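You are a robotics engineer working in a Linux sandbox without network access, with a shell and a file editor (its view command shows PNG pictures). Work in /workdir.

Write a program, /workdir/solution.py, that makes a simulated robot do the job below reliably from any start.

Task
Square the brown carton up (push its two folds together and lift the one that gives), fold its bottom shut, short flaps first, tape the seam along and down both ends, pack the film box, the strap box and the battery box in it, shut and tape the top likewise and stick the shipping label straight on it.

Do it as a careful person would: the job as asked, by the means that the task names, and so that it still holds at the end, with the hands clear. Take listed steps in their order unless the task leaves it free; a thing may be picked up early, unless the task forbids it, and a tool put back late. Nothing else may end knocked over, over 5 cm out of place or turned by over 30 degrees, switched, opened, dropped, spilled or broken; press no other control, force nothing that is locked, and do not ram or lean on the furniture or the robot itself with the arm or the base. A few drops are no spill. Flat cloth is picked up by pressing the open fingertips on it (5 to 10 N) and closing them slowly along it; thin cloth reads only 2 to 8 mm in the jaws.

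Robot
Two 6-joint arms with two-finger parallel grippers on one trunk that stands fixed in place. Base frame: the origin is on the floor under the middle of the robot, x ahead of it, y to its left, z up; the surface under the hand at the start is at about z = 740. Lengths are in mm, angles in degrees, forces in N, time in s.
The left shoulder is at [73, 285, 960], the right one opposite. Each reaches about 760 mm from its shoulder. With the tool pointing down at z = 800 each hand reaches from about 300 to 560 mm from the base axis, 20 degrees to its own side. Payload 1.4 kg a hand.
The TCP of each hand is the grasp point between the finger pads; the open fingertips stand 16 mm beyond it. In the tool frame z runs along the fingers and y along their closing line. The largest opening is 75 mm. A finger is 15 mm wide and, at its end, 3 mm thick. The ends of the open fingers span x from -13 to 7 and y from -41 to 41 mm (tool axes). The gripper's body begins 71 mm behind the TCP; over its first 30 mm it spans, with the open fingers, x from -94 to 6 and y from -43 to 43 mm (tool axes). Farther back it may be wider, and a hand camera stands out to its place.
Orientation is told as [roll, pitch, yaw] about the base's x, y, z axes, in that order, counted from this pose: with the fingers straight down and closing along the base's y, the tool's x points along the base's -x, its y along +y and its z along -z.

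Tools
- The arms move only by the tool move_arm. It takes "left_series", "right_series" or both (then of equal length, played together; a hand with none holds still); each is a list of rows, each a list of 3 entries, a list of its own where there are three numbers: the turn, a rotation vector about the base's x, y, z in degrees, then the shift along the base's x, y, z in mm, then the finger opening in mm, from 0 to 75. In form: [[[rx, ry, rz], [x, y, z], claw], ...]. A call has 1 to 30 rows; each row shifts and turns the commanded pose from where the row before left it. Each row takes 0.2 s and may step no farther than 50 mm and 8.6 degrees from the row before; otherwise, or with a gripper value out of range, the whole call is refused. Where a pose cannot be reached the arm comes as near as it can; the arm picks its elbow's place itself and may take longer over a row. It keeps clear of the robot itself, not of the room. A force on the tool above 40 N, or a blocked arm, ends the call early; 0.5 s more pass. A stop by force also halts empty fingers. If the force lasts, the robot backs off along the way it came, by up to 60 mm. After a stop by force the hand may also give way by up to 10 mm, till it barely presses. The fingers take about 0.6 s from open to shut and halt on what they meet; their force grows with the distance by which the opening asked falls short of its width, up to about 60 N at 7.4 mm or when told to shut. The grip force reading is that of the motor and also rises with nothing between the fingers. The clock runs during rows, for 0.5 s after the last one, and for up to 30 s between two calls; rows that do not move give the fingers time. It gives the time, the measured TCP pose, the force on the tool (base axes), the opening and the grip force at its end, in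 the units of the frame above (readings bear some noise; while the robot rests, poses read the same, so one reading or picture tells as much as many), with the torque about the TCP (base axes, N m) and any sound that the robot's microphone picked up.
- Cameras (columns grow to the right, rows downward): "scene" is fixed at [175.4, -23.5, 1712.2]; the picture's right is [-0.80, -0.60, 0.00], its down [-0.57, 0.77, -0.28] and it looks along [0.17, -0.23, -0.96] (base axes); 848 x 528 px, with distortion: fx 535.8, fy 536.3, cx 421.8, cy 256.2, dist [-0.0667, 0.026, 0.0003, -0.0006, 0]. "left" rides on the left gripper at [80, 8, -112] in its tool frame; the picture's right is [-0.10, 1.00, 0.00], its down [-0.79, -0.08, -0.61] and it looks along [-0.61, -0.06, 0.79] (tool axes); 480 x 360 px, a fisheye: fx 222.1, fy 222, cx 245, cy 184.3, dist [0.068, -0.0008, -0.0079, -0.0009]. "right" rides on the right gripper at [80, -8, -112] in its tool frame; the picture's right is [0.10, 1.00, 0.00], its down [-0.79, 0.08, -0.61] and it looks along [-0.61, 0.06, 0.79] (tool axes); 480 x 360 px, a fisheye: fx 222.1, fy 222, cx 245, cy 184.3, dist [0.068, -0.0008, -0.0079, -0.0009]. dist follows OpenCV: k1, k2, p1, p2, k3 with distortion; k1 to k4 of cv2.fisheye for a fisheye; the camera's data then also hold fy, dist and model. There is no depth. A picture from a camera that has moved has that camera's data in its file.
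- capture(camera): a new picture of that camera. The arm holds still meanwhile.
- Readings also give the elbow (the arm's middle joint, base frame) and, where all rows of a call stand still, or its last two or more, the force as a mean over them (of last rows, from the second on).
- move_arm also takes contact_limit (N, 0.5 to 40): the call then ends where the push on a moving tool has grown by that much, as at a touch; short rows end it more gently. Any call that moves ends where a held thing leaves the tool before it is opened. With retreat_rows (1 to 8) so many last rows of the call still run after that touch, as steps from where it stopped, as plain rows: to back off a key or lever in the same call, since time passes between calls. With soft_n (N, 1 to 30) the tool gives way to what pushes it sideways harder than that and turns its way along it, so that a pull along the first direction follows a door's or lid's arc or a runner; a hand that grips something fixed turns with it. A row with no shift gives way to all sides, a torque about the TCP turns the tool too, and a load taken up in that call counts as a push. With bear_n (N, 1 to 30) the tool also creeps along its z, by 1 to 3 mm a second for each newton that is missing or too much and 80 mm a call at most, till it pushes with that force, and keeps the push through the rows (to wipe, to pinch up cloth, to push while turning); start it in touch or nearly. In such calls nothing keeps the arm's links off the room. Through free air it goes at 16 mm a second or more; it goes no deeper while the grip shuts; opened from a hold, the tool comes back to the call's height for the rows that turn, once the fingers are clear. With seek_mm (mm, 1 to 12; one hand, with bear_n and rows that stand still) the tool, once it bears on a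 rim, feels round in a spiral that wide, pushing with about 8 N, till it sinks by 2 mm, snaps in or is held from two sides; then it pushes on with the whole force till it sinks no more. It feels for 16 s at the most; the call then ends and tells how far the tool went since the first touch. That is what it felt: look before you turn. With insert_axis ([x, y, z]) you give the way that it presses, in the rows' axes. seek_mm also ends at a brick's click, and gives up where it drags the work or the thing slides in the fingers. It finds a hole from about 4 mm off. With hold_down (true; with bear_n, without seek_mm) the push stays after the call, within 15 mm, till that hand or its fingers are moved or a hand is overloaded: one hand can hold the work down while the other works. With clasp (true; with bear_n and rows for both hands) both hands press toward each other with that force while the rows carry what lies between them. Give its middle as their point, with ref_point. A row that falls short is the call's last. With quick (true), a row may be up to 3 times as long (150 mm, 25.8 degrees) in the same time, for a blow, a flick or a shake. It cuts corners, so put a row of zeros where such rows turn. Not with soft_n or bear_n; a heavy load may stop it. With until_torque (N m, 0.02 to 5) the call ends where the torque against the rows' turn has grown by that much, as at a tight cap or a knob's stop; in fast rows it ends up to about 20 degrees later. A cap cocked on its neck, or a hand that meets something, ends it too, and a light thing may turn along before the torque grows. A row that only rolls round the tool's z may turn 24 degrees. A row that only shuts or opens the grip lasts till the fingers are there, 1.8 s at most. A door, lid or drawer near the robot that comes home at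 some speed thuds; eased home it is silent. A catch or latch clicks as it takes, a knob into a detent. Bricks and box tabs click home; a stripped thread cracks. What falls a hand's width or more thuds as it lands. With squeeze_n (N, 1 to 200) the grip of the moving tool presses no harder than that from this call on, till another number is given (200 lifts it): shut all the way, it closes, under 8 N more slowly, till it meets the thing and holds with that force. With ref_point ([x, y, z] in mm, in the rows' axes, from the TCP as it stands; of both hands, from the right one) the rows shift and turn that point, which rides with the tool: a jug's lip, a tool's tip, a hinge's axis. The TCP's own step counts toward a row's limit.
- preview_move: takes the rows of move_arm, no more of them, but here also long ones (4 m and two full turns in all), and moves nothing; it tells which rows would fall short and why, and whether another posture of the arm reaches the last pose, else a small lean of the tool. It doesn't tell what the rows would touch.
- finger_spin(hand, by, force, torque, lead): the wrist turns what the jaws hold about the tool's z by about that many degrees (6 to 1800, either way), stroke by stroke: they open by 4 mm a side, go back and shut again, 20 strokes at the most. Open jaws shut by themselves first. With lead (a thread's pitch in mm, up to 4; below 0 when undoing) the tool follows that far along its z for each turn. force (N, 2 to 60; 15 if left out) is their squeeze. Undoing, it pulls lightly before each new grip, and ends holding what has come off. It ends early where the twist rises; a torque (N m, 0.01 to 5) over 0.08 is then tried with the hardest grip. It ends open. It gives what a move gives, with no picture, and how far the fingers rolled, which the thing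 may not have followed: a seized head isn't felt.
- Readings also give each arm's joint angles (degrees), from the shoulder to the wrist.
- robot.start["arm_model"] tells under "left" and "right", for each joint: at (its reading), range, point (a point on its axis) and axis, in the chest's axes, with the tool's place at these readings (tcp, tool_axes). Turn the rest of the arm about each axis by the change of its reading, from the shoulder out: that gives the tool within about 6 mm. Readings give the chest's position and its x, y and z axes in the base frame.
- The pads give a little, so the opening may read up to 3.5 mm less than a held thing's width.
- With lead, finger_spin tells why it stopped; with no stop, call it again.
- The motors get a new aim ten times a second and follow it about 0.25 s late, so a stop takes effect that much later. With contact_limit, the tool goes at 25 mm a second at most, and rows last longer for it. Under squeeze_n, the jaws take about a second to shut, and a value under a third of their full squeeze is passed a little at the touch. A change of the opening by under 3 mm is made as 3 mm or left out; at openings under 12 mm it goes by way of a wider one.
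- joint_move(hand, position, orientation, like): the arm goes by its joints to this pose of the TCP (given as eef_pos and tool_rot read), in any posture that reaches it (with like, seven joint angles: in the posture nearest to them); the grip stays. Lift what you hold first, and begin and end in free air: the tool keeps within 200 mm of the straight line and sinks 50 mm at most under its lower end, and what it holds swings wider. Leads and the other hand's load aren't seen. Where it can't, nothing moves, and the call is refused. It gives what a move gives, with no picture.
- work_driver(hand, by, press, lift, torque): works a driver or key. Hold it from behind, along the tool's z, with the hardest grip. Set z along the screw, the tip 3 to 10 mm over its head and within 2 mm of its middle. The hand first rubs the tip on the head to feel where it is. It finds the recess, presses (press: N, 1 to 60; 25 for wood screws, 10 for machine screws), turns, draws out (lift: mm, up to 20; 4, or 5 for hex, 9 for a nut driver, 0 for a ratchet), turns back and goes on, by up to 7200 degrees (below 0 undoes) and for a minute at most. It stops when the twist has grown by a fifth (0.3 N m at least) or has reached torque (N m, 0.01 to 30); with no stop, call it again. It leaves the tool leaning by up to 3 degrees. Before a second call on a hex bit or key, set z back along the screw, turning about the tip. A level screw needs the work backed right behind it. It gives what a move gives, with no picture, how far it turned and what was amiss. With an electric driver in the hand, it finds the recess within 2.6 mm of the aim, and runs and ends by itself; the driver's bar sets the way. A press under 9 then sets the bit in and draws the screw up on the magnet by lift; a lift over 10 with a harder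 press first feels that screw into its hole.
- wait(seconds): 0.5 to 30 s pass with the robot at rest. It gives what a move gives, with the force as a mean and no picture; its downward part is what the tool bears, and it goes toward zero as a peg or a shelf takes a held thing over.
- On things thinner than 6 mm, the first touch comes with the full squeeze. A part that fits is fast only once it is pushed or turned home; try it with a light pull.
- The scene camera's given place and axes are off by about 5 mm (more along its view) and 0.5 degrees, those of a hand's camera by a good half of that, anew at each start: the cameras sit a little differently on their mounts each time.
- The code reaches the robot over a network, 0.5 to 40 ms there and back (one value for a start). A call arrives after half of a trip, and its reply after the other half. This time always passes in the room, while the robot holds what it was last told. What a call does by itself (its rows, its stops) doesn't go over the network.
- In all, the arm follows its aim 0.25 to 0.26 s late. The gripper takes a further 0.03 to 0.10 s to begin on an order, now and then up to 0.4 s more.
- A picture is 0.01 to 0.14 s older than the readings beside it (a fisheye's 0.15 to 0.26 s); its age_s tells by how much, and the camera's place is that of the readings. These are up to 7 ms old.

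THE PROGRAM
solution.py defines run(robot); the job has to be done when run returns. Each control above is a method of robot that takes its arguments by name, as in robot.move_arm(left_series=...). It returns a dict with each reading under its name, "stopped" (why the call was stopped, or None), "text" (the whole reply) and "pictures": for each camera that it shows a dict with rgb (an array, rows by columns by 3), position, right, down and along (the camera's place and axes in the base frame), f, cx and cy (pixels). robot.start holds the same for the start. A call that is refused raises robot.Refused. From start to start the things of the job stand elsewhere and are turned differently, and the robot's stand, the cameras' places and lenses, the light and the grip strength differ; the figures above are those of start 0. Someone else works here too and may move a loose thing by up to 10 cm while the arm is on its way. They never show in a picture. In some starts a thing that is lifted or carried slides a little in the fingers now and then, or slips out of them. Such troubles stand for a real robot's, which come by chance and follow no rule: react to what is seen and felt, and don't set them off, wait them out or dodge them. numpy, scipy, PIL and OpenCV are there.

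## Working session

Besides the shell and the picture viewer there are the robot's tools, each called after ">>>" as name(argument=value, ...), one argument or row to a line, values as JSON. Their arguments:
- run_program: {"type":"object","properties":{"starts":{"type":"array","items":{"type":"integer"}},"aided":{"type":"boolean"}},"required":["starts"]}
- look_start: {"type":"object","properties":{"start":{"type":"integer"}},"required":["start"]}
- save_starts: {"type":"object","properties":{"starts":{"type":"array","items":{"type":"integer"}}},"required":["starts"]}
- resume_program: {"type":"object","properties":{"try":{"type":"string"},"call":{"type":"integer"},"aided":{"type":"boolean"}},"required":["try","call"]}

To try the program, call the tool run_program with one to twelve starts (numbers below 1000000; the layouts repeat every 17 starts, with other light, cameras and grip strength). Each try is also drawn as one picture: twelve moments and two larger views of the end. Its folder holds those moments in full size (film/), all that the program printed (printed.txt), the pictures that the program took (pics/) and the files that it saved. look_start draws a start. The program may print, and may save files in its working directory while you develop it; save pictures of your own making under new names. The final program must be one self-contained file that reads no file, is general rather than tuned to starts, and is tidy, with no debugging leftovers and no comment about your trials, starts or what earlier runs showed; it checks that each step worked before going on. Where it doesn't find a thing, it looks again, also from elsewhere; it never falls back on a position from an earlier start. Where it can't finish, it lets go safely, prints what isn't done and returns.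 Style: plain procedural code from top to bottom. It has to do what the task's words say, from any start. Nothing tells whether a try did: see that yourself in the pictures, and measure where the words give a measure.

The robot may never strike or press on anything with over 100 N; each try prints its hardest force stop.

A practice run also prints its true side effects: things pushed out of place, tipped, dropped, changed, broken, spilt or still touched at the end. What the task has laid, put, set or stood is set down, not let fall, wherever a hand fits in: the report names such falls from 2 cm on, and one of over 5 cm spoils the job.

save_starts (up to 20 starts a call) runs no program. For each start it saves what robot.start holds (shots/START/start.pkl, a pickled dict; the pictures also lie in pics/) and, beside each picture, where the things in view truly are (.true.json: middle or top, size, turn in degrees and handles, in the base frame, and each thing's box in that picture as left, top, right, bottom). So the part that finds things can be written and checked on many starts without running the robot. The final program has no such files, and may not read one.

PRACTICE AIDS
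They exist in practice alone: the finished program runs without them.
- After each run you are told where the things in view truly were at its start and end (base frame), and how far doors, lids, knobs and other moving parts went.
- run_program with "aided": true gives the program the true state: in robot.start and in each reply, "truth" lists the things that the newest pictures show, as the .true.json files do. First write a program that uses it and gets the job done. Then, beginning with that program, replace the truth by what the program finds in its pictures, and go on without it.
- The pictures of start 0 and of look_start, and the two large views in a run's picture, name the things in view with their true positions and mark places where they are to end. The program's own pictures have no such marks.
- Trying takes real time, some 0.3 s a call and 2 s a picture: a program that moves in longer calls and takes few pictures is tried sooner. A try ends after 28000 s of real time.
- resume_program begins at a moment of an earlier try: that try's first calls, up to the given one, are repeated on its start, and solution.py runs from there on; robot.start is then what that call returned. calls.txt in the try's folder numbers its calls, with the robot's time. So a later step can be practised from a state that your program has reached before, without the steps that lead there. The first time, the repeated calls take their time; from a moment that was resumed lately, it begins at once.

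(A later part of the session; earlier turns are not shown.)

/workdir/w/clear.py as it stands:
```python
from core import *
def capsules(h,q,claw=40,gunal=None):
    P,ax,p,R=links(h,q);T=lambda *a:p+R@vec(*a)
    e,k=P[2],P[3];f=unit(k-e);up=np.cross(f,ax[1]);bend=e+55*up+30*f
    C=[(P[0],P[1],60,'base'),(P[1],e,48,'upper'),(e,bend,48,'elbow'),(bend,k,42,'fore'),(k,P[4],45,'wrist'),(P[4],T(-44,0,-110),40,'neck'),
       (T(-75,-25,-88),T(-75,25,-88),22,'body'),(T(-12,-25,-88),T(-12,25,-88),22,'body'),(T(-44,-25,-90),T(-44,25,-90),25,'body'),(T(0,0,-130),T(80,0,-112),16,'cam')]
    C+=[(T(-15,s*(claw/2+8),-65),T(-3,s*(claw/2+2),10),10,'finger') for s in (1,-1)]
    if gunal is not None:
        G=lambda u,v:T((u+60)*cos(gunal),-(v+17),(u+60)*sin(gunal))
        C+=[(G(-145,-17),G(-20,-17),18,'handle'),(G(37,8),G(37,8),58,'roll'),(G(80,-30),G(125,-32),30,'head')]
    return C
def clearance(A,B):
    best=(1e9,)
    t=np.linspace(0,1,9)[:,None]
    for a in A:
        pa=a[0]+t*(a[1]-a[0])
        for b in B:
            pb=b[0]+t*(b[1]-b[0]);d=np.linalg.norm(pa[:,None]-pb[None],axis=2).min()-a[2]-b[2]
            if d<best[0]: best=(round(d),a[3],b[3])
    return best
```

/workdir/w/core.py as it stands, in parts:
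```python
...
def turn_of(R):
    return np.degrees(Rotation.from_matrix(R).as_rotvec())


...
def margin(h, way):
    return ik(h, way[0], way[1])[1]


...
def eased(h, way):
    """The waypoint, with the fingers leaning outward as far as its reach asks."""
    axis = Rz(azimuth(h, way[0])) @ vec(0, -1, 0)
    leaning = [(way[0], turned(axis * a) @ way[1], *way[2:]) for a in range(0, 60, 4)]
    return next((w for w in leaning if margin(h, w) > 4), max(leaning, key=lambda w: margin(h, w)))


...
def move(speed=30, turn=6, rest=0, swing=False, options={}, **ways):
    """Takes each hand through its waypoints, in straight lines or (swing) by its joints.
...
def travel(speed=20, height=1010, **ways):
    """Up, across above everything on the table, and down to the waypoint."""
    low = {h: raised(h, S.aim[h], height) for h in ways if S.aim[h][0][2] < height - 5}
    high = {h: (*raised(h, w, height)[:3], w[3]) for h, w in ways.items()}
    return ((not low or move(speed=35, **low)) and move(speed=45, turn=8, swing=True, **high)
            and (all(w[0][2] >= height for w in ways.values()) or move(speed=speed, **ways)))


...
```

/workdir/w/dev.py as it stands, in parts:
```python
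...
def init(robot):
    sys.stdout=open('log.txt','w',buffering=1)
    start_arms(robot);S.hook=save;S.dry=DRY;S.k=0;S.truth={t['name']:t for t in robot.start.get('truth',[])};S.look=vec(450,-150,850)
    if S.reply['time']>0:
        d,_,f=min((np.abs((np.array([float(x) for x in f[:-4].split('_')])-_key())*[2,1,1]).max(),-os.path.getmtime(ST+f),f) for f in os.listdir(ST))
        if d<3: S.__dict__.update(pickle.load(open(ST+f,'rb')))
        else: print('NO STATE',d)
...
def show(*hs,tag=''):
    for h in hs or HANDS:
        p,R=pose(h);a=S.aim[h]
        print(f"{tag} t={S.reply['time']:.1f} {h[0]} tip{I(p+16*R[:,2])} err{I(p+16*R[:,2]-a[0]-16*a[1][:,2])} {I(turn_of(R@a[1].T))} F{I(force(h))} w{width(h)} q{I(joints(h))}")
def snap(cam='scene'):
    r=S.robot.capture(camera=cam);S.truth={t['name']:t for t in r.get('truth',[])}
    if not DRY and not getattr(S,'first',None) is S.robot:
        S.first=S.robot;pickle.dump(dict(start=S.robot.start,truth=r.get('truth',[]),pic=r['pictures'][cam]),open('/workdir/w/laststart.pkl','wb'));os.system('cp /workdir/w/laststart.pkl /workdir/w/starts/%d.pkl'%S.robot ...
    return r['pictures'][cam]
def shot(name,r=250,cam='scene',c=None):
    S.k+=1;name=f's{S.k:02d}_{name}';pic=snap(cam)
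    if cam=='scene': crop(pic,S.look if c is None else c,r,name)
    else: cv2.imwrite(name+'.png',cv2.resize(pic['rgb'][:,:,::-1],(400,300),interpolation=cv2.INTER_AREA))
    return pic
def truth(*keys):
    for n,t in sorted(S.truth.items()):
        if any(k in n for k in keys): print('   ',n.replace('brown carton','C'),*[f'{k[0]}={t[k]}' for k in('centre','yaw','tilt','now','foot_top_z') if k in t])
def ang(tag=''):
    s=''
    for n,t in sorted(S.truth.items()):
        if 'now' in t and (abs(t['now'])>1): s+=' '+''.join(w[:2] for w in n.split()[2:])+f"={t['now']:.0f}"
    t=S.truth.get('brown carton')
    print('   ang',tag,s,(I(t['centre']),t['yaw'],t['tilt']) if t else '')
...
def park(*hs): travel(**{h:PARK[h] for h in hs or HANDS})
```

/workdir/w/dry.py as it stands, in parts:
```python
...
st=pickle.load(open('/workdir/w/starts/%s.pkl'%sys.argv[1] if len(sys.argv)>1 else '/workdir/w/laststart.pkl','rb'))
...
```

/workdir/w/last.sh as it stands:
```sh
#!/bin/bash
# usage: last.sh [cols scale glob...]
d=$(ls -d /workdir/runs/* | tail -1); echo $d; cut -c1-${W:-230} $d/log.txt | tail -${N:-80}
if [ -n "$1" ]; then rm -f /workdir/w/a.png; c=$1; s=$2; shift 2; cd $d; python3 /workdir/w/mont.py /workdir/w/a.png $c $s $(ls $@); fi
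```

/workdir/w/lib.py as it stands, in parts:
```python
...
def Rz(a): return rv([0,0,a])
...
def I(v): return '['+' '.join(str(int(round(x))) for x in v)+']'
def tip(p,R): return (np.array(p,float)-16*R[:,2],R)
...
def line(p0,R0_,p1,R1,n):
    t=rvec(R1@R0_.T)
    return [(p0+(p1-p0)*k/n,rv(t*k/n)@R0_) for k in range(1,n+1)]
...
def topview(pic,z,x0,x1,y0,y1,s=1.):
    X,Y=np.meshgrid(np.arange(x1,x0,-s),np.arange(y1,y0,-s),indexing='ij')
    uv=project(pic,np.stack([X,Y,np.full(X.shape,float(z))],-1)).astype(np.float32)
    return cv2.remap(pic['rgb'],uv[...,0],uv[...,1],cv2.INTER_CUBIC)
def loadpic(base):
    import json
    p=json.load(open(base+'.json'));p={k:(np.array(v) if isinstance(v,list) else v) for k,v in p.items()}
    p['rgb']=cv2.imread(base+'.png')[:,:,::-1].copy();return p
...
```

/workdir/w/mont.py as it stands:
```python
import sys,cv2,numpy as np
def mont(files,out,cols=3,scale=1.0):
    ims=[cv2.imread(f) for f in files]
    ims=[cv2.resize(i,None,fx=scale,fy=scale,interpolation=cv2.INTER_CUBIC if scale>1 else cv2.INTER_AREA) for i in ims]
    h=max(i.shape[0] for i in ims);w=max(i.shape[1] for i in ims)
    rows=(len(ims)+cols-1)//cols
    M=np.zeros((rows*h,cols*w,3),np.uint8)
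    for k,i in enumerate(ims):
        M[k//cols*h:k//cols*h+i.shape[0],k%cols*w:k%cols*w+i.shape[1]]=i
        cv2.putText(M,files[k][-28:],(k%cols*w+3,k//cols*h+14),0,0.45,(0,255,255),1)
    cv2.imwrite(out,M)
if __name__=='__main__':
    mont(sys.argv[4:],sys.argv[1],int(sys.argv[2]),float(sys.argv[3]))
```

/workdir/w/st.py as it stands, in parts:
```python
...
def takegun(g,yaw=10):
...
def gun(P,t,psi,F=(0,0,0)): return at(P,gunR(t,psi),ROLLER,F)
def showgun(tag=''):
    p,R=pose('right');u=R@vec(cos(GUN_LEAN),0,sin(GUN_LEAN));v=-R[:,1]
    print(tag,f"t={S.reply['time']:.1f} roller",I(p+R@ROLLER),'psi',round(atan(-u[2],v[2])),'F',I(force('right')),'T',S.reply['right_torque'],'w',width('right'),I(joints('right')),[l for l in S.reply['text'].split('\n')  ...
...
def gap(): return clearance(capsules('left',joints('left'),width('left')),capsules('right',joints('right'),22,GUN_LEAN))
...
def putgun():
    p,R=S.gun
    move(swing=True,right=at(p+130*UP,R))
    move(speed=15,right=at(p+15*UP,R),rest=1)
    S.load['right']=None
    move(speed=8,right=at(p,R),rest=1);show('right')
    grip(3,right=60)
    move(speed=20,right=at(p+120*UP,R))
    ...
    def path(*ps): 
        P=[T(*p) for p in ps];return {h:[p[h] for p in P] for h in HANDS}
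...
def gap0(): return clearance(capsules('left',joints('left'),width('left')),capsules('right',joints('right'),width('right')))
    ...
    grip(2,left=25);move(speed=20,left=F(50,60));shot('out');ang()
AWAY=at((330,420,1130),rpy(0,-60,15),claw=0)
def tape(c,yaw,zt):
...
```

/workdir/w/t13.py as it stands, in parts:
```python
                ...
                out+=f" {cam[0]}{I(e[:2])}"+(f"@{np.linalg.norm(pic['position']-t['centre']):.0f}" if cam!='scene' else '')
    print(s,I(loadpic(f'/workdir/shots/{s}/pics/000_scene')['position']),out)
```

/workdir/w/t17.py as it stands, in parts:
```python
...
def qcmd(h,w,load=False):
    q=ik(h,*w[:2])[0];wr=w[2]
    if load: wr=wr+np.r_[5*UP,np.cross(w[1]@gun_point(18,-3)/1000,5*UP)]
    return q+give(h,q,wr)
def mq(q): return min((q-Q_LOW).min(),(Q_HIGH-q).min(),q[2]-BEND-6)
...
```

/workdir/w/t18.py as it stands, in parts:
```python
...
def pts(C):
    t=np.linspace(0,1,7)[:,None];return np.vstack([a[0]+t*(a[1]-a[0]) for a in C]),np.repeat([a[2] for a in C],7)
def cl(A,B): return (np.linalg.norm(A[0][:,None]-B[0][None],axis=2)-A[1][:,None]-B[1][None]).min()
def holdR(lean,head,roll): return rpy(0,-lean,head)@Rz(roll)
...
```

View /workdir/w/a.png

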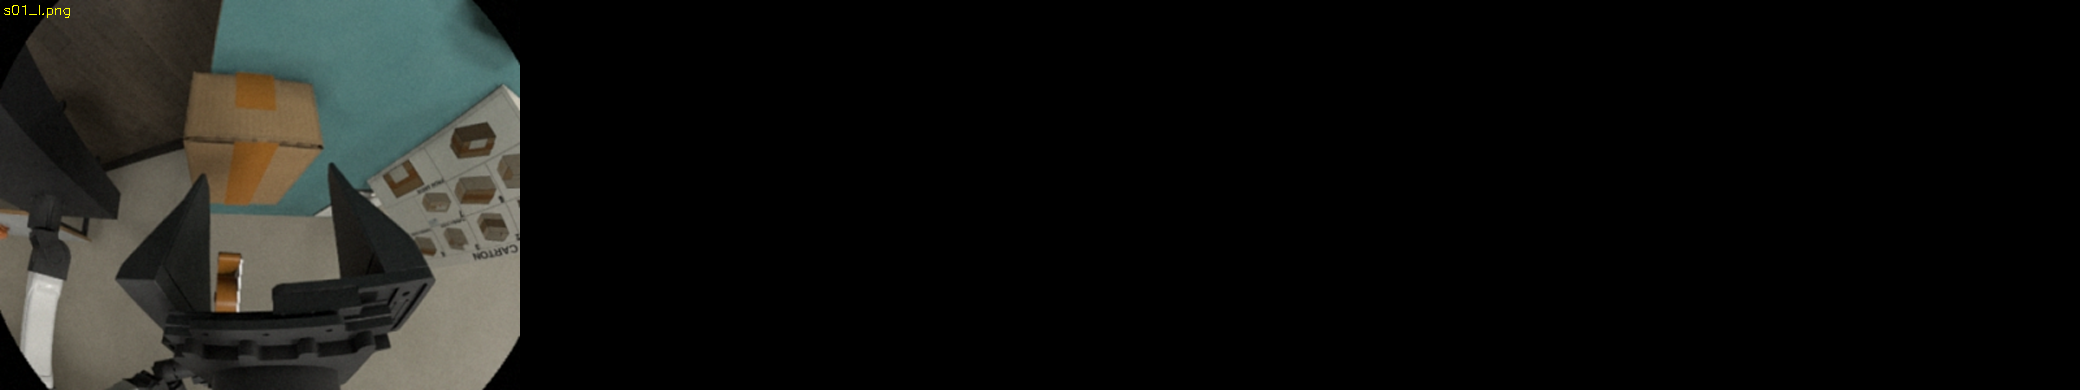

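```bash
cd /workdir; python3 - <<'E'
import cv2,glob,numpy as np
f=sorted(glob.glob('/workdir/runs/060_start15/pics/*scene.png'))[-1];im=cv2.imread(f);print(f,im.shape)
src=np.float32([[672,30],[900,190],[688,388],[546,172]])
M=cv2.getPerspectiveTransform(src,np.float32([[0,0],[1200,0],[1200,850],[0,850]]))
cv2.imwrite('/workdir/w/a.png',cv2.warpPerspective(im,M,(1200,850),flags=cv2.INTER_CUBIC))
E
```

```text
/workdir/runs/060_start15/pics/391_scene.png (528, 848, 3)
```

View /workdir/w/a.png

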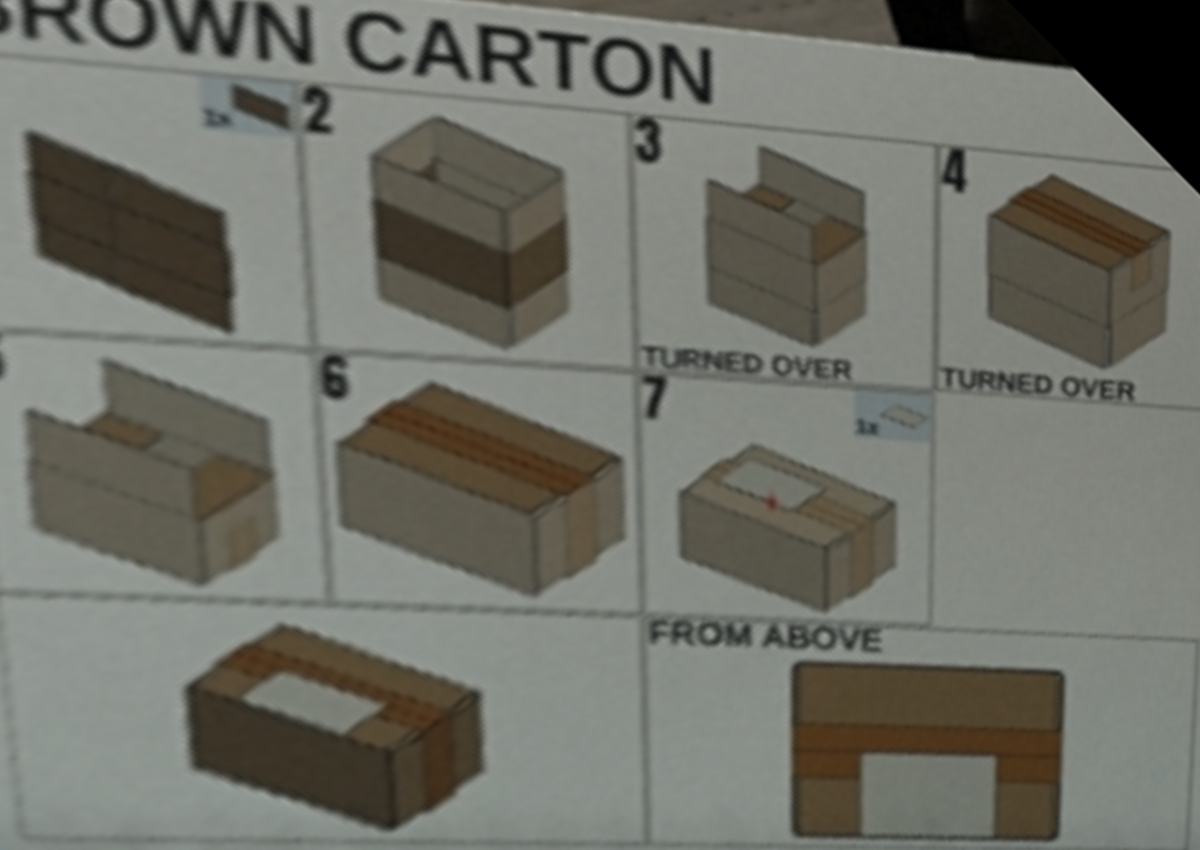

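```bash
cd /workdir; sed -n '/^def project/,/^def crop/p' w/lib.py; sed -n '/^def loadpic/,/^def /p' w/lib.py | head -20; ls shots/9 shots/9/pics; ls shots
```

```text
def project(pic,P):
    P=np.asarray(P,float);C=(P-pic['position'])@np.array([pic['right'],pic['down'],pic['along']]).T
    x,y,z=C[...,0],C[...,1],C[...,2];k=pic['dist']
    if pic['model']=='fisheye':
        r=np.hypot(x,y)+1e-9;t=np.arctan2(r,z);t2=t*t
        s=t*(1+t2*(k[0]+t2*(k[1]+t2*(k[2]+t2*k[3]))))/r;u,v=x*s,y*s
    else:
        x=x/z;y=y/z;r2=x*x+y*y;s=1+r2*(k[0]+r2*(k[1]+r2*k[4]))
        u=x*s+2*k[2]*x*y+k[3]*(r2+2*x*x);v=y*s+k[2]*(r2+2*y*y)+2*k[3]*x*y
    return np.stack([pic['f']*u+pic['cx'],pic['fy']*v+pic['cy']],-1)
def rays(pic,uv):
    uv=np.asarray(uv,float);sh=uv.shape[:-1];uv=uv.reshape(-1,2)
    x=(uv[:,0]-pic['cx'])/pic['f'];y=(uv[:,1]-pic['cy'])/pic['fy'];k=np.array(pic['dist'],float)
    if pic['model']=='fisheye':
        rd=np.hypot(x,y)+1e-9;t=rd.copy()
        for _ in range(12): t2=t*t;t=rd/(1+t2*(k[0]+t2*(k[1]+t2*(k[2]+t2*k[3]))))
        d=np.stack([x/rd*np.sin(t),y/rd*np.sin(t),np.cos(t)],-1)
    else:
        n=cv2.undistortPoints(np.stack([x,y],-1)[:,None],np.eye(3),k)[:,0];d=np.c_[n,np.ones(len(n))]
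    d=d@np.array([pic['right'],pic['down'],pic['along']]);d/=np.linalg.norm(d,axis=1)[:,None]
    return d.reshape(*sh,3)
def onplane(pic,uv,z):
    d=rays(pic,uv);c=np.array(pic['position']);return c+d*((z-c[2])/d[...,2])[...,None]
def topview(pic,z,x0,x1,y0,y1,s=1.):
    X,Y=np.meshgrid(np.arange(x1,x0,-s),np.arange(y1,y0,-s),indexing='ij')
    uv=project(pic,np.stack([X,Y,np.full(X.shape,float(z))],-1)).astype(np.float32)
    return cv2.remap(pic['rgb'],uv[...,0],uv[...,1],cv2.INTER_CUBIC)
def loadpic(base):
    import json
    p=json.load(open(base+'.json'));p={k:(np.array(v) if isinstance(v,list) else v) for k,v in p.items()}
    p['rgb']=cv2.imread(base+'.png')[:,:,::-1].copy();return p
def crop(pic,c,r,name,s=1.5):
def loadpic(base):
    import json
    p=json.load(open(base+'.json'));p={k:(np.array(v) if isinstance(v,list) else v) for k,v in p.items()}
    p['rgb']=cv2.imread(base+'.png')[:,:,::-1].copy();return p
def crop(pic,c,r,name,s=1.5):
shots/9:
pics
start.pkl

shots/9/pics:
000_left.json
000_left.png
000_left.true.json
000_right.json
000_right.png
000_right.true.json
000_scene.json
000_scene.png
000_scene.true.json
0
1
10
11
12
13
14
15
16
2
3
4
5
6
7
8
9
```

```bash
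cd /workdir; cat > w/tv.py <<'E'
import sys; sys.path.insert(0,'/workdir/w')
from st import *
from lib import loadpic
ims=[]
for s in map(int,sys.argv[1:]):
    pic=loadpic(f'/workdir/shots/{s}/pics/000_scene');k=2.6
    im=topview(pic,740,100,900,-850,450,k)[:,:,::-1].copy();px=lambda x,y:(int((450-y)/k),int((900-x)/k))
    for x in range(200,900,100): cv2.line(im,px(x,450),px(x,430),(0,255,255));cv2.putText(im,str(x),px(x,425),0,.35,(0,255,255))
    cv2.rectangle(im,px(371,-364),px(529,-136),(0,0,255));cv2.putText(im,f"{s} cam{I(pic['position'])}",(60,14),0,.45,(0,255,255));ims.append(im)
while len(ims)%3: ims.append(ims[0]*0)
cv2.imwrite('/workdir/w/a.png',np.vstack([np.hstack(ims[i:i+3]) for i in range(0,len(ims),3)]))
E
python3 w/tv.py 0 1 2 3 4 5 6 7 8 9 10 12 13 14 16
```

```text
(no output)
```

View /workdir/w/a.png

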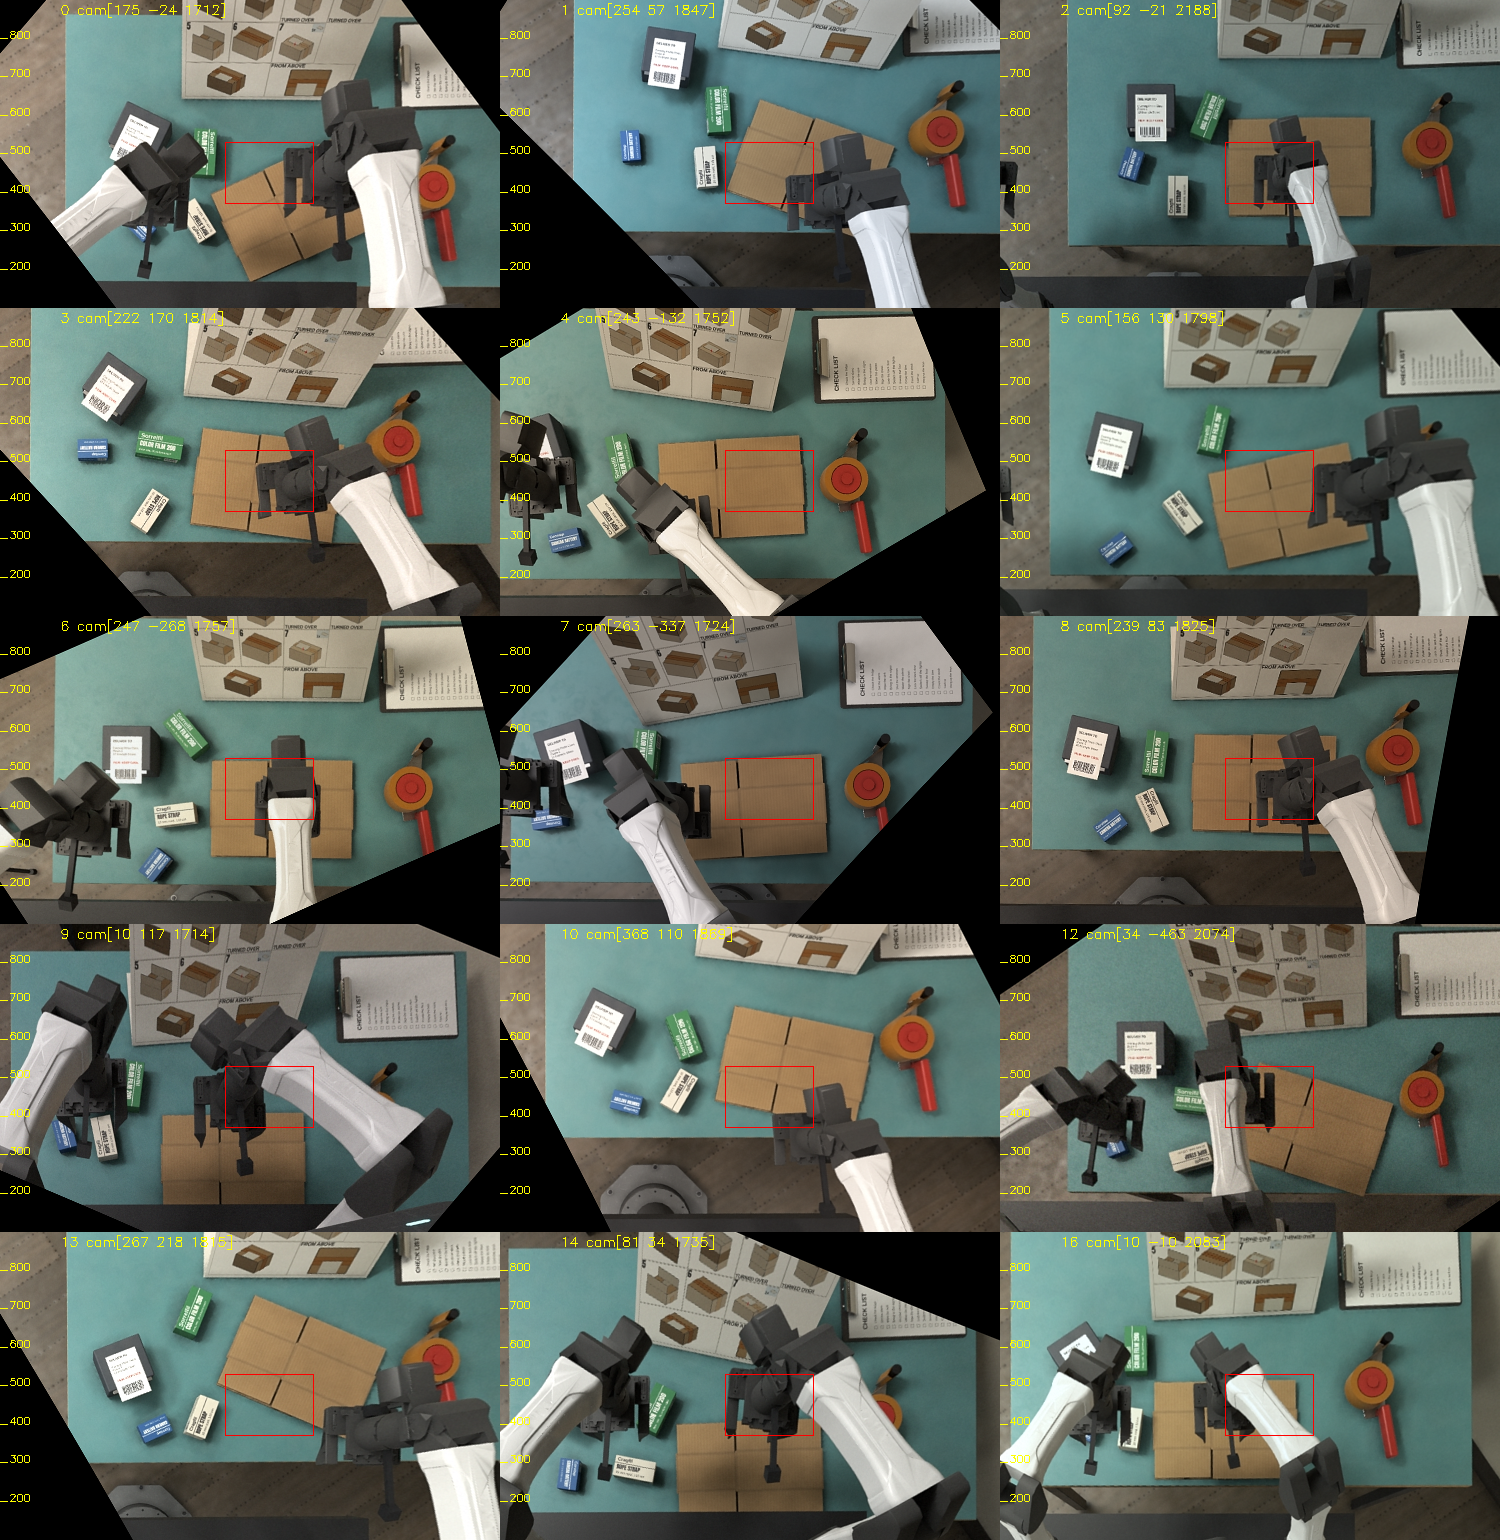

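```bash
cd /workdir; cat > solution.py <<'E'
import sys,re; sys.path.insert(0,'/workdir/w')
from t18 import *
def rows(h,poses):
    out=[];a=S.sent[h]
    for b in poses: out.append([turn_of(b[1]@a[1].T).tolist(),(b[0]-a[0]).tolist(),0]);a=b
    return out
def run(robot):
    init(robot);log=[]
    for c,yaw,dt,zt,psi in (((450,-200),4,4,848,10),((450,-200),4,4,848,3),((450,-240),4,4,848,6),((450,-250),4,4,919,6),((450,-290),4,4,919,6)):
        Z=Rz(yaw);W=lambda x,y,z:vec(c[0],c[1],zt)+Z@vec(x,y,z);t=Z[:,1];t2=Rz(dt)@t
        ways=[gun(W(0,145,-35),t2,psi),gun(W(0,126,-35),t2,psi,-5*t)]
        qr=qcmd('right',ways[0],True);pr=fk('right',qr)
        RG=pts(sum([capsules('right',ik('right',*w[:2])[0],22,15)[-3:] for w in ways],[]))
        for l in (40,50,60):
         for h in (-90,-70,-50):
          for r in (-90,-45,45,90):
           for x,y in ((0,75),(35,70),(45,90),(-40,90)):
            R=holdR(l,h+yaw,r);w=tip(W(x,y,0),R,-9*UP+2*t);ql=qcmd('left',w)
            g=cl(pts(capsules('left',ik('left',*w[:2])[0],0)),RG)
            if min(margin('left',w),mq(ql))<5 or g<5: continue
            via=tip(W(x+20,y+150,220),R)[:2];p,Q=fk('left',ql)
            rep=robot.preview_move(right_series=rows('right',[pr]*5),left_series=rows('left',[S.sent['left'],via,tip(W(x,y,70),R)[:2],(p,Q),(p+vec(0,-70,-70),Q)]))
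            log.append((c,zt,psi,(l,h,r,x,y),round(g),rep['text']))
    pickle.dump(log,open('/workdir/w/prev2.pkl','wb'))
    for key in dict.fromkeys(e[:3] for e in log):
        out=[]
        for e in log:
            if e[:3]!=key: continue
            m=re.search(r'row (\d): ([^;]*); short by ([\d.]+)',e[-1])
            out.append((99 if not m else 99-float(m.group(3)) if m.group(1)=='5' else -100*(5-int(m.group(1))),e[3],e[4],m and m.group(2)[-9:]))
        out.sort(reverse=True);print(key,len(out),sum(o[0]>=0 for o in out));print('   ',out[:9])
E
```

```text
(no output)
```

>>> resume_program(
  try="060_start15",
  call=311,
  aided=true,
)

```text
start 15: the program ran to its end; ended at 574 s after 19 calls; force stops 0; side effects: order gun is still touched; picture: runs/063_start15/film.png
truly, at the start (base frame, mm): film box middle [684.0, 59.0, 759.0], turned 25.0 degrees; brown carton inside top [466.0, -91.0, 818.0], turned -99.0 degrees; strap box middle [438.0, 132.0, 760.0], turned -30.0 degrees; battery box middle [488.0, 291.0, 755.0], turned -56.0 degrees; shipping label middle [651.0, 192.0, 815.0], turned -80.0 degrees; brown carton front bottom flap middle [422.0, -84.0, 742.0], turned to 0.0 degrees (shut 90.0, open 0.0); brown carton left bottom flap middle [432.0, -50.0, 748.0], turned to 0.0 degrees (shut 90.0, open 0.0); brown carton back bottom flap middle [398.0, -232.0, 751.0], turned to 0.0 degrees (shut 90.0, open 0.0); brown carton right bottom flap middle [397.0, -268.0, 744.0], turned to -0.0 degrees (shut 90.0, open 0.0); brown carton left wall middle [516.0, -64.0, 748.0], turned to 2.0 degrees (shut 90.0, open 0.0); brown carton back wall middle [486.0, -246.0, 751.0], turned to 178.0 degrees (shut 90.0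, open 0.0); brown carton right wall middle [481.0, -281.0, 744.0], turned to 2.0 degrees (shut 90.0, open 0.0); brown carton left top flap middle [599.0, -77.0, 748.0], turned to 0.0 degrees (shut 90.0, open 0.0); brown carton front top flap middle [598.0, -113.0, 742.0], turned to 0.0 degrees (shut 90.0, open 0.0); label feeder middle [676.0, 196.0, 777.0], turned -80.0 degrees; brown carton back top flap middle [574.0, -261.0, 751.0], turned to 0.0 degrees (shut 90.0, open 0.0)
truly, at the end (base frame, mm): brown carton middle [490.0, -176.0, 792.0], turned -87.0 degrees; shipping label middle [651.0, 192.0, 815.0], turned -80.0 degrees; red tape gun middle [376.0, 88.0, 883.0], turned -77.0 degrees; brown carton left top flap middle [410.0, -108.0, 838.0], turned to 92.4 degrees (shut 90.0, open 0.0); label feeder middle [676.0, 196.0, 777.0], turned -80.0 degrees; brown carton back top flap middle [375.0, -185.0, 843.0], turned to 90.3 degrees (shut 90.0, open 0.0); brown carton front top flap middle [452.0, -178.0, 843.0], turned to 90.2 degrees (shut 90.0, open 0.0); brown carton back wall middle [336.0, -187.0, 792.0], turned to 91.1 degrees (shut 90.0, open 0.0); brown carton right top flap middle [417.0, -255.0, 839.0], turned to 90.0 degrees (shut 90.0, open 0.0)
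truly, parts that move: brown carton front bottom flap turns from 90 (shut) to 0 (open) degrees: 0 at the start, 0 to 0 on the way, 0 at the end; brown carton left bottom flap turns from 90 (shut) to 0 (open) degrees: 0 at the start, 0 to 0 on the way, 0 at the end; brown carton back bottom flap turns from 90 (shut) to 0 (open) degrees: 0 at the start, 0 to 0 on the way, 0 at the end; brown carton right bottom flap turns from 90 (shut) to 0 (open) degrees: -0 at the start, -0 to -0 on the way, -0 at the end; brown carton left wall turns from 90 (shut) to 0 (open) degrees: 2 at the start, 2 to 88.9 on the way, 88.9 at the end; brown carton back wall turns from 90 (shut) to 0 (open) degrees: 178 at the start, 91.1 to 178 on the way, 91.1 at the end; brown carton right wall turns from 90 (shut) to 0 (open) degrees: 2 at the start, 2 to 2 on the way, 2 at the end; brown carton left top flap turns from 90 (shut) to 0 (open) degrees: 0 at the start, 0 to 92.4 on the way, 92.4 at the end
```

```bash
cd /workdir; cat $(ls -d runs/* | tail -1)/log.txt | cut -c1-600 | head -30
```

```text
((450, -200), 848, 10) 2 0
    [(-100, (40, -50, 90, 35, 70), 5, 'other arm'), (-200, (60, -50, 45, -40, 90), 10, 'other arm')]
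((450, -200), 848, 3) 9 5
    [(46.0, (40, -50, -45, 0, 75), 8, 'other arm'), (34.0, (40, -50, -45, 35, 70), 11, 'other arm'), (34.0, (40, -70, -45, 35, 70), 7, 'other arm'), (29.0, (40, -90, 45, 35, 70), 11, 'other arm'), (5.0, (40, -50, 90, 35, 70), 18, 'other arm'), (-200, (60, -50, 45, -40, 90), 7, 'other arm'), (-200, (40, -50, -45, -40, 90), 6, 'other arm'), (-300, (40, -90, -90, 45, 90), 5, 'shoulder)'), (-300, (40, -90, -90, 35, 70), 11, 'shoulder)')]
((450, -240), 848, 6) 4 0
    [(-100, (40, -50, 90, 35, 70), 12, 'other arm'), (-100, (40, -50, -45, 35, 70), 5, 'other arm'), (-100, (40, -90, 45, 35, 70), 5, 'other arm'), (-200, (60, -50, 45, -40, 90), 8, 'other arm')]
((450, -250), 919, 6) 3 0
    [(-100, (40, -50, 90, 35, 70), 12, 'other arm'), (-200, (60, -50, 45, -40, 90), 8, 'other arm'), (-300, (40, -50, -45, 35, 70), 5, 'shoulder)')]
((450, -290), 919, 6) 1 0
    [(-200, (60, -50, 45, -40, 90), 8, 'other arm')]
```

```bash
cd /workdir
python3 - <<'E'
s=open('/workdir/w/st.py').read()
s=s[:s.index('AWAY=at(')]
s+='''def strip(c,yaw,zt):
    Z=Rz(yaw);W=lambda x,y,z:vec(c[0],c[1],zt)+Z@vec(x+2,y,z);t=Z[:,1]
    RL=rpy(0,-46,yaw-78)
    travel(height=zt+120,left=tip(W(0,75,75),RL,claw=75))
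    move(speed=8,left=[tip(W(0,75,50),RL),tip(W(0,75,25),RL,-6*UP,70),tip(W(0,75,8),RL,-9*UP,62)],rest=2);show('left');shot('hold');ang()
    move(swing=True,right=gun(W(0,-190,60),t,100))
    move(speed=15,right=gun(W(0,-150,-45),t,108));showgun()
    move(speed=8,right=[gun(W(0,-126,-52),t,108),gun(W(0,-126,-52),t,108,6*t)],rest=2);showgun()
    move(speed=8,right=gun(W(0,-126,-10),t,105,6*t+UP));showgun()
    move(speed=8,right=[gun(W(0,-122,10),t,100,3*t+UP),gun(W(0,-112,20),t,95,t+UP)],rest=1);showgun()
    move(speed=8,right=gun(W(0,-100,12),t,90,t-4*UP));showgun()
    move(speed=8,right=gun(W(0,35,12.5),t,90,t-5*UP),rest=1);showgun();print(gap());shot('a');ang()
    for psi in (105,115,125): move(speed=8,right=gun(W(0,35,12.5+max(0,psi-115)*.5),t,psi,-4*UP),rest=1);showgun()
    move(speed=15,right=[gun(W(0,25,50),t,120),gun(W(0,-150,110),t,105)]);showgun()
    move(speed=15,left=tip(W(0,85,75),RL,claw=75));park('left');shot('b');ang()
def spin(c,yaw,zt,half,lever,c2,by=90):
    def both(k,out=0,up=0):
        Z=Rz(yaw-by*k);o=vec(*(c[:2]+(c2[:2]-c[:2])*k),zt-35+up);e=Z@vec(half+out,-lever,0)
        return dict(left=tip(o-e,rpy(0,-40,-42-30*k),claw=0),right=eased('right',at(o+e,Z@DOWN,(7,0,16),claw=0)))
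    travel(height=zt+100,**both(0,25,70))
    W=[both(0,25)]+[both(k/6) for k in range(7)]
    move(speed=12,rest=1,**{h:[w[h] for w in W] for h in HANDS});show();print(gap0());shot('spun');ang()
    W=[both(1,25),both(1,25,80)]
    move(speed=15,**{h:[w[h] for w in W] for h in HANDS})
'''
open('/workdir/w/st.py','w').write(s)
E
cat > solution.py <<'E'
import sys; sys.path.insert(0,'/workdir/w')
from st import *
def pos():
    snap()
    for n,d in (('',77),(' back wall',77),(' left wall',112),(' right wall',112)):
        if 'brown carton'+n in S.truth: t=S.truth['brown carton'+n];print(n,t)
    t=S.truth['brown carton'];yaw=t['yaw']+90;c=vec(*t['centre'])-Rz(yaw)@vec(77,0,0);print(c,yaw);S.look=c+vec(0,0,50);return c,(yaw+45)%90-45
def run(robot):
    init(robot)
    c,yaw=pos()
    takegun((549,-501),29)
    strip(c,yaw,848)
    putgun();park();c,yaw=pos();c2=vec(440,-200,0)
    spin(c,yaw,848,79,88,c2,90+yaw);park();c,yaw=pos()
    spin(c,yaw,848,114,54,c2,90+yaw);park();c,yaw=pos();shot('end')
E
python3 w/dry.py 2>&1 | grep -i -E "unreach|error|Trace|stop" | head
```

```text
(no output)
```

>>> resume_program(
  try="059_start15",
  call=288,
  aided=true,
)

```text
start 15: the program ran to its end; ended at 630 s after 52 calls; force stops 0; side effects: none; picture: runs/064_start15/film.png
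truly, at the start (base frame, mm): film box middle [684.0, 59.0, 759.0], turned 25.0 degrees; brown carton inside top [466.0, -91.0, 818.0], turned -99.0 degrees; strap box middle [438.0, 132.0, 760.0], turned -30.0 degrees; battery box middle [488.0, 291.0, 755.0], turned -56.0 degrees; shipping label middle [651.0, 192.0, 815.0], turned -80.0 degrees; brown carton front bottom flap middle [422.0, -84.0, 742.0], turned to 0.0 degrees (shut 90.0, open 0.0); brown carton left bottom flap middle [432.0, -50.0, 748.0], turned to 0.0 degrees (shut 90.0, open 0.0); brown carton back bottom flap middle [398.0, -232.0, 751.0], turned to 0.0 degrees (shut 90.0, open 0.0); brown carton right bottom flap middle [397.0, -268.0, 744.0], turned to -0.0 degrees (shut 90.0, open 0.0); brown carton left wall middle [516.0, -64.0, 748.0], turned to 2.0 degrees (shut 90.0, open 0.0); brown carton back wall middle [486.0, -246.0, 751.0], turned to 178.0 degrees (shut 90.0, open 0.0); brown carton right wall middle [481.0, -281.0, 744.0], turned to 2.0 degrees (shut 90.0, open 0.0); brown carton left top flap middle [599.0, -77.0, 748.0], turned to 0.0 degrees (shut 90.0, open 0.0); brown carton front top flap middle [598.0, -113.0, 742.0], turned to 0.0 degrees (shut 90.0, open 0.0); label feeder middle [676.0, 196.0, 777.0], turned -80.0 degrees; brown carton back top flap middle [574.0, -261.0, 751.0], turned to 0.0 degrees (shut 90.0, open 0.0)
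truly, at the end (base frame, mm): brown carton middle [362.0, -205.0, 792.0], turned 91.0 degrees; battery box middle [448.0, -198.0, 802.0], turned -178.0 degrees; shipping label middle [651.0, 192.0, 815.0], turned -80.0 degrees; brown carton left wall middle [442.0, -314.0, 792.0], turned to 88.9 degrees (shut 90.0, open 0.0); brown carton left top flap middle [440.0, -275.0, 838.0], turned to 92.3 degrees (shut 90.0, open 0.0); red tape gun middle [545.0, -499.0, 769.0], turned 30.0 degrees; brown carton front top flap middle [400.0, -204.0, 843.0], turned to 89.7 degrees (shut 90.0, open 0.0)
truly, parts that move: brown carton front bottom flap turns from 90 (shut) to 0 (open) degrees: 0 at the start, 0 to 90 on the way, 90 at the end; brown carton left bottom flap turns from 90 (shut) to 0 (open) degrees: 0 at the start, 0 to 89.7 on the way, 89.7 at the end; brown carton back bottom flap turns from 90 (shut) to 0 (open) degrees: 0 at the start, 0 to 0 on the way, 0 at the end; brown carton right bottom flap turns from 90 (shut) to 0 (open) degrees: -0 at the start, -0 to -0 on the way, -0 at the end; brown carton left wall turns from 90 (shut) to 0 (open) degrees: 2 at the start, 2 to 88.9 on the way, 88.9 at the end; brown carton back wall turns from 90 (shut) to 0 (open) degrees: 178 at the start, 91.1 to 178 on the way, 91.1 at the end; brown carton right wall turns from 90 (shut) to 0 (open) degrees: 2 at the start, 2 to 88.9 on the way, 88.9 at the end; brown carton left top flap turns from 90 (shut) to 0 (open) degrees: 0 at the start, 0 to 92.5 on the way, 92.3 at the end
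```

```bash
cd /workdir; N=80 w/last.sh 4 .9 's*.png' | cut -c1-260
```

```text
/workdir/runs/064_start15
 {'name': 'brown carton', 'centre': [489.0, -176.0, 794.0], 'size': [220.0, 101.0, 4.0], 'yaw': -87.0, 'tilt': 90, 'foot_top_z': [743.0, 844.0]}
 right wall {'name': 'brown carton right wall', 'centre': [419.0, -293.0, 793.0], 'moves': 'turns', 'axis': [0.01, 0.0, -1.0], 'pivot': [494.0, -286.0, 793.0], 'now': 88.9, 'shut_open': [90.0, 0.0]}
[ 412.1 -180.   794. ] 3.0
turn 0
 t=518.6 r tip[504 -541 750] err[-4 2 -4] [1 -1 -2] F[0 -1 3] w75.0 q[-38 54 80 40 75 115]
 t=521.8 r tip[506 -541 751] err[-3 2 -3] [1 -1 -2] F[0 -2 4] w21.9 q[-38 54 80 39 75 116]
 t=524.6 r tip[506 -540 877] err[-2 3 -7] [2 -1 -2] F[0 0 -8] w21.9 q[-38 44 68 62 74 116]
 t=533.5 l tip[409 -104 847] err[-1 1 -6] [2 -1 -1] F[0 1 16] w61.9 q[44 36 93 11 69 -25]
   ang   batofl=90 bawa=91 frbofl=90 frtofl=89 lebofl=90 letofl=92 lewa=89 ritofl=90 riwa=89 ('[489 -176 793]', -86.0, 90)
 t=541.3 roller [411 -322 799] psi 110 F [-1 -1 0] T [-0.02, 0.15, -0.11] w 21.9 [-36 -8 144 -24 48 6] []
 t=543.6 roller [412 -293 799] psi 110 F [2 -9 -3] T [-1.05, 0.08, 0.08] w 21.9 [-31 -10 148 -28 51 9] ['heard: rip']
 t=545.3 roller [417 -293 844] psi 107 F [1 -7 -10] T [-0.93, -0.21, 0.03] w 21.9 [-29 -19 142 -16 53 7] ['heard: snap, rip']
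 t=547.8 roller [420 -278 876] psi 97 F [0 -1 -8] T [0.09, -0.05, 0.06] w 21.9 [-15 -29 138 -5 70 2] ['heard: rip']
 t=549.2 roller [411 -266 861] psi 92 F [5 -2 3] T [0.26, 0.0, 0.03] w 21.9 [-5 -30 139 -3 81 0] []
 t=553.3 roller [411 -131 860] psi 93 F [-4 -5 -2] T [0.09, 0.34, 0.11] w 21.9 [30 -24 136 -6 116 10] ['heard: rip, rip, rip']
(15, 'finger', 'head')
   ang   batofl=90 bawa=91 frbofl=90 frtofl=90 lebofl=90 letofl=92 lewa=89 ritofl=90 riwa=89 ('[489 -176 792]', -86.0, 90)
 t=555.4 roller [407 -139 862] psi 106 F [4 2 2] T [0.19, 0.16, -0.03] w 21.9 [12 -30 144 -10 94 18] []
 t=557.1 roller [412 -140 863] psi 116 F [0 1 3] T [0.28, 0.25, -0.01] w 21.9 [-1 -27 148 -17 79 25] []
 t=558.8 roller [410 -142 865] psi 126 F [0 2 3] T [0.28, 0.08, -0.12] w 21.9 [-11 -23 152 -26 67 32] []
 t=562.4 roller [418 -327 956] psi 106 F [-3 4 -9] T [-0.02, -0.04, -0.1] w 21.9 [-34 -18 114 13 50 4] ['heard: snap']
   ang   batofl=90 bawa=91 frtofl=90 letofl=92 ritofl=90 riwa=89 ('[485 -166 792]', -84.0, 90)
 t=579.2 r tip[502 -543 753] err[-7 0 -1] [1 0 -2] F[-1 0 4] w21.9 q[-38 54 79 40 76 115]
 {'name': 'brown carton', 'centre': [485.0, -166.0, 792.0], 'size': [220.0, 101.0, 4.0], 'yaw': -84.0, 'tilt': 90, 'foot_top_z': [742.0, 843.0]}
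 right wall {'name': 'brown carton right wall', 'centre': [421.0, -287.0, 792.0], 'moves': 'turns', 'axis': [0.0, 0.0, -1.0], 'pivot': [495.0, -276.0, 792.0], 'now': 88.9, 'shut_open': [90.0, 0.0]}
[ 408.4 -174.   792. ] 6.0
 t=601.5 l tip[528 -117 810] err[0 4 -3] [2 0 -1] F[-12 8 0] w0.0 q[38 69 37 40 70 -29]
 t=601.5 r tip[346 -291 806] err[-6 -5 -7] [-1 0 -1] F[6 -3 -1] w0.0 q[-7 15 126 39 91 85]
(140, 'body', 'cam')
   ang   batofl=90 bawa=91 frbofl=90 frtofl=90 lebofl=90 letofl=92 lewa=89 ritofl=90 riwa=89 ('[435 -281 792]', -179.0, 90)
 {'name': 'brown carton', 'centre': [435.0, -281.0, 792.0], 'size': [220.0, 101.0, 4.0], 'yaw': -179.0, 'tilt': 90, 'foot_top_z': [742.0, 843.0]}
 right wall {'name': 'brown carton right wall', 'centre': [320.0, -206.0, 792.0], 'moves': 'turns', 'axis': [0.0, 0.0, -1.0], 'pivot': [325.0, -281.0, 792.0], 'now': 88.9, 'shut_open': [90.0, 0.0]}
[ 433.7 -204.   792. ] -89.0
 t=622.7 l tip[496 -81 808] err[2 5 -5] [2 0 -1] F[-10 7 0] w0.0 q[37 54 68 26 69 -30]
 t=622.7 r tip[379 -325 806] err[-7 -4 -7] [-1 1 -1] F[6 -1 -1] w0.0 q[-12 22 116 43 91 79]
(145, 'body', 'cam')
   ang   batofl=90 bawa=91 frbofl=90 frtofl=90 lebofl=90 letofl=92 lewa=89 ritofl=90 riwa=89 ('[362 -205 792]', 91.0, 90)
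 {'name': 'brown carton', 'centre': [362.0, -205.0, 792.0], 'size': [220.0, 101.0, 4.0], 'yaw': 91.0, 'tilt': 90, 'foot_top_z': [742.0, 843.0]}
 left wall {'name': 'brown carton left wall', 'centre': [442.0, -314.0, 792.0], 'moves': 'turns', 'axis': [0.0, 0.0, -1.0], 'pivot': [516.0, -309.0, 792.0], 'now': 88.9, 'shut_open': [90.0, 0.0]}
[ 439.  -203.7  792. ] 181.0
```

View /workdir/w/a.png

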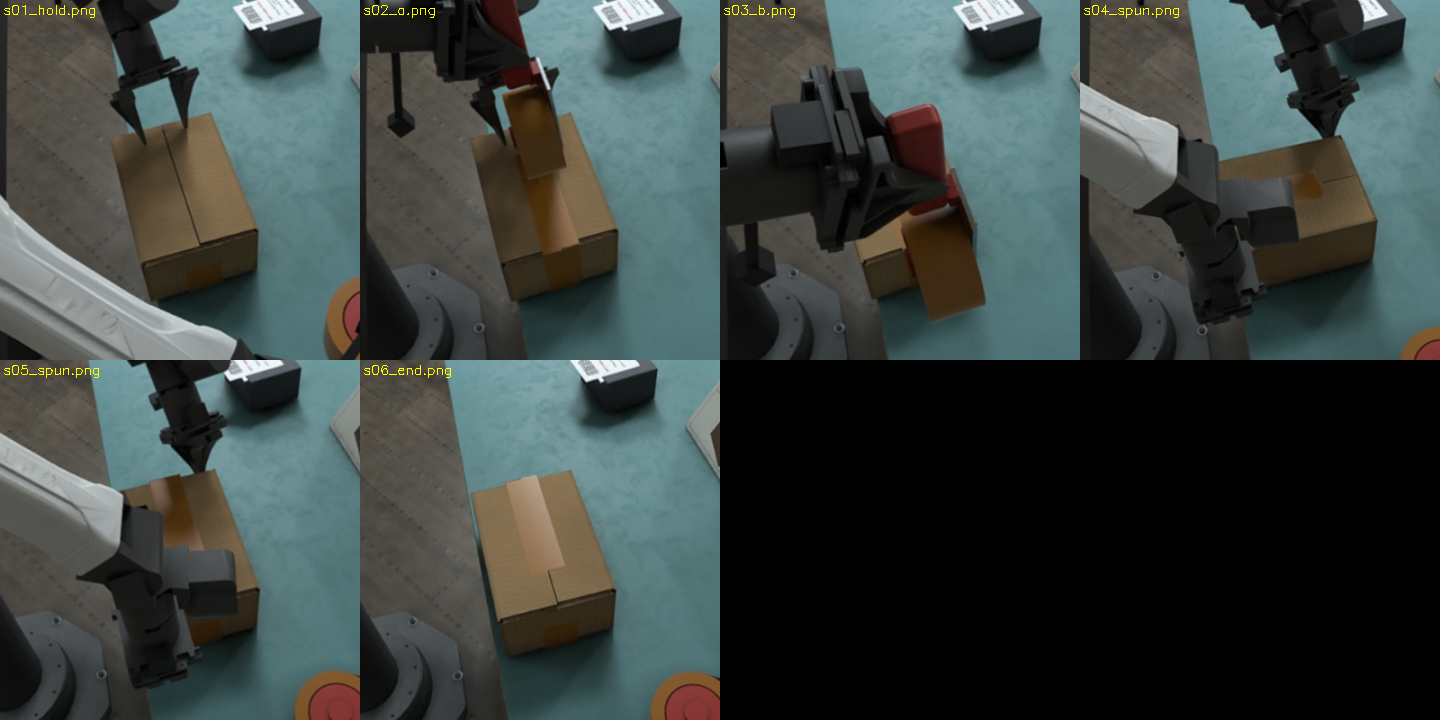

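```bash
cd /workdir
python3 - <<'E'
s=open('/workdir/w/st.py').read()
s=s.replace("""gun(W(0,-150,-45),t,108));showgun()
    move(speed=8,right=[gun(W(0,-126,-52),t,108),gun(W(0,-126,-52),t,108,6*t)],rest=2)""","""gun(W(0,-150,-40),t,108));showgun()
    move(speed=8,right=[gun(W(0,-126,-43),t,108),gun(W(0,-126,-43),t,108,6*t)],rest=2)""")
s=s.replace("""    for psi in (105,115,125): move(speed=8,right=gun(W(0,35,12.5+max(0,psi-115)*.5),t,psi,-4*UP),rest=1);showgun()
    move(speed=15,right=[gun(W(0,25,50),t,120),gun(W(0,-150,110),t,105)]);showgun()
""","""    for y,z,psi,N in ((35,12.5,115,4),(35,16,128,7),(35,20,140,7),(45,24,140,5),(45,45,140,0),(45,70,135,0)): move(speed=8,right=gun(W(0,y,z),t,psi,-N*UP),rest=1);showgun()
    move(speed=15,right=[gun(W(0,-150,110),t,105)]);showgun()
""")
open('/workdir/w/st.py','w').write(s)
E
cat > solution.py <<'E'
import sys; sys.path.insert(0,'/workdir/w')
from st import *
def run(robot):
    init(robot);c,yaw=vec(439,-204,0),1;S.look=vec(439,-204,840)
    takegun((545,-499),30)
    strip(c,yaw,848)
    putgun();park();shot('end');ang()
E
python3 w/dry.py 2>&1 | grep -i -E "unreach|error|Trace|stop" | head; tail -2 runs/064_start15/calls.txt
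```

```text
339 630.4 s capture
340 630.4 s capture
```

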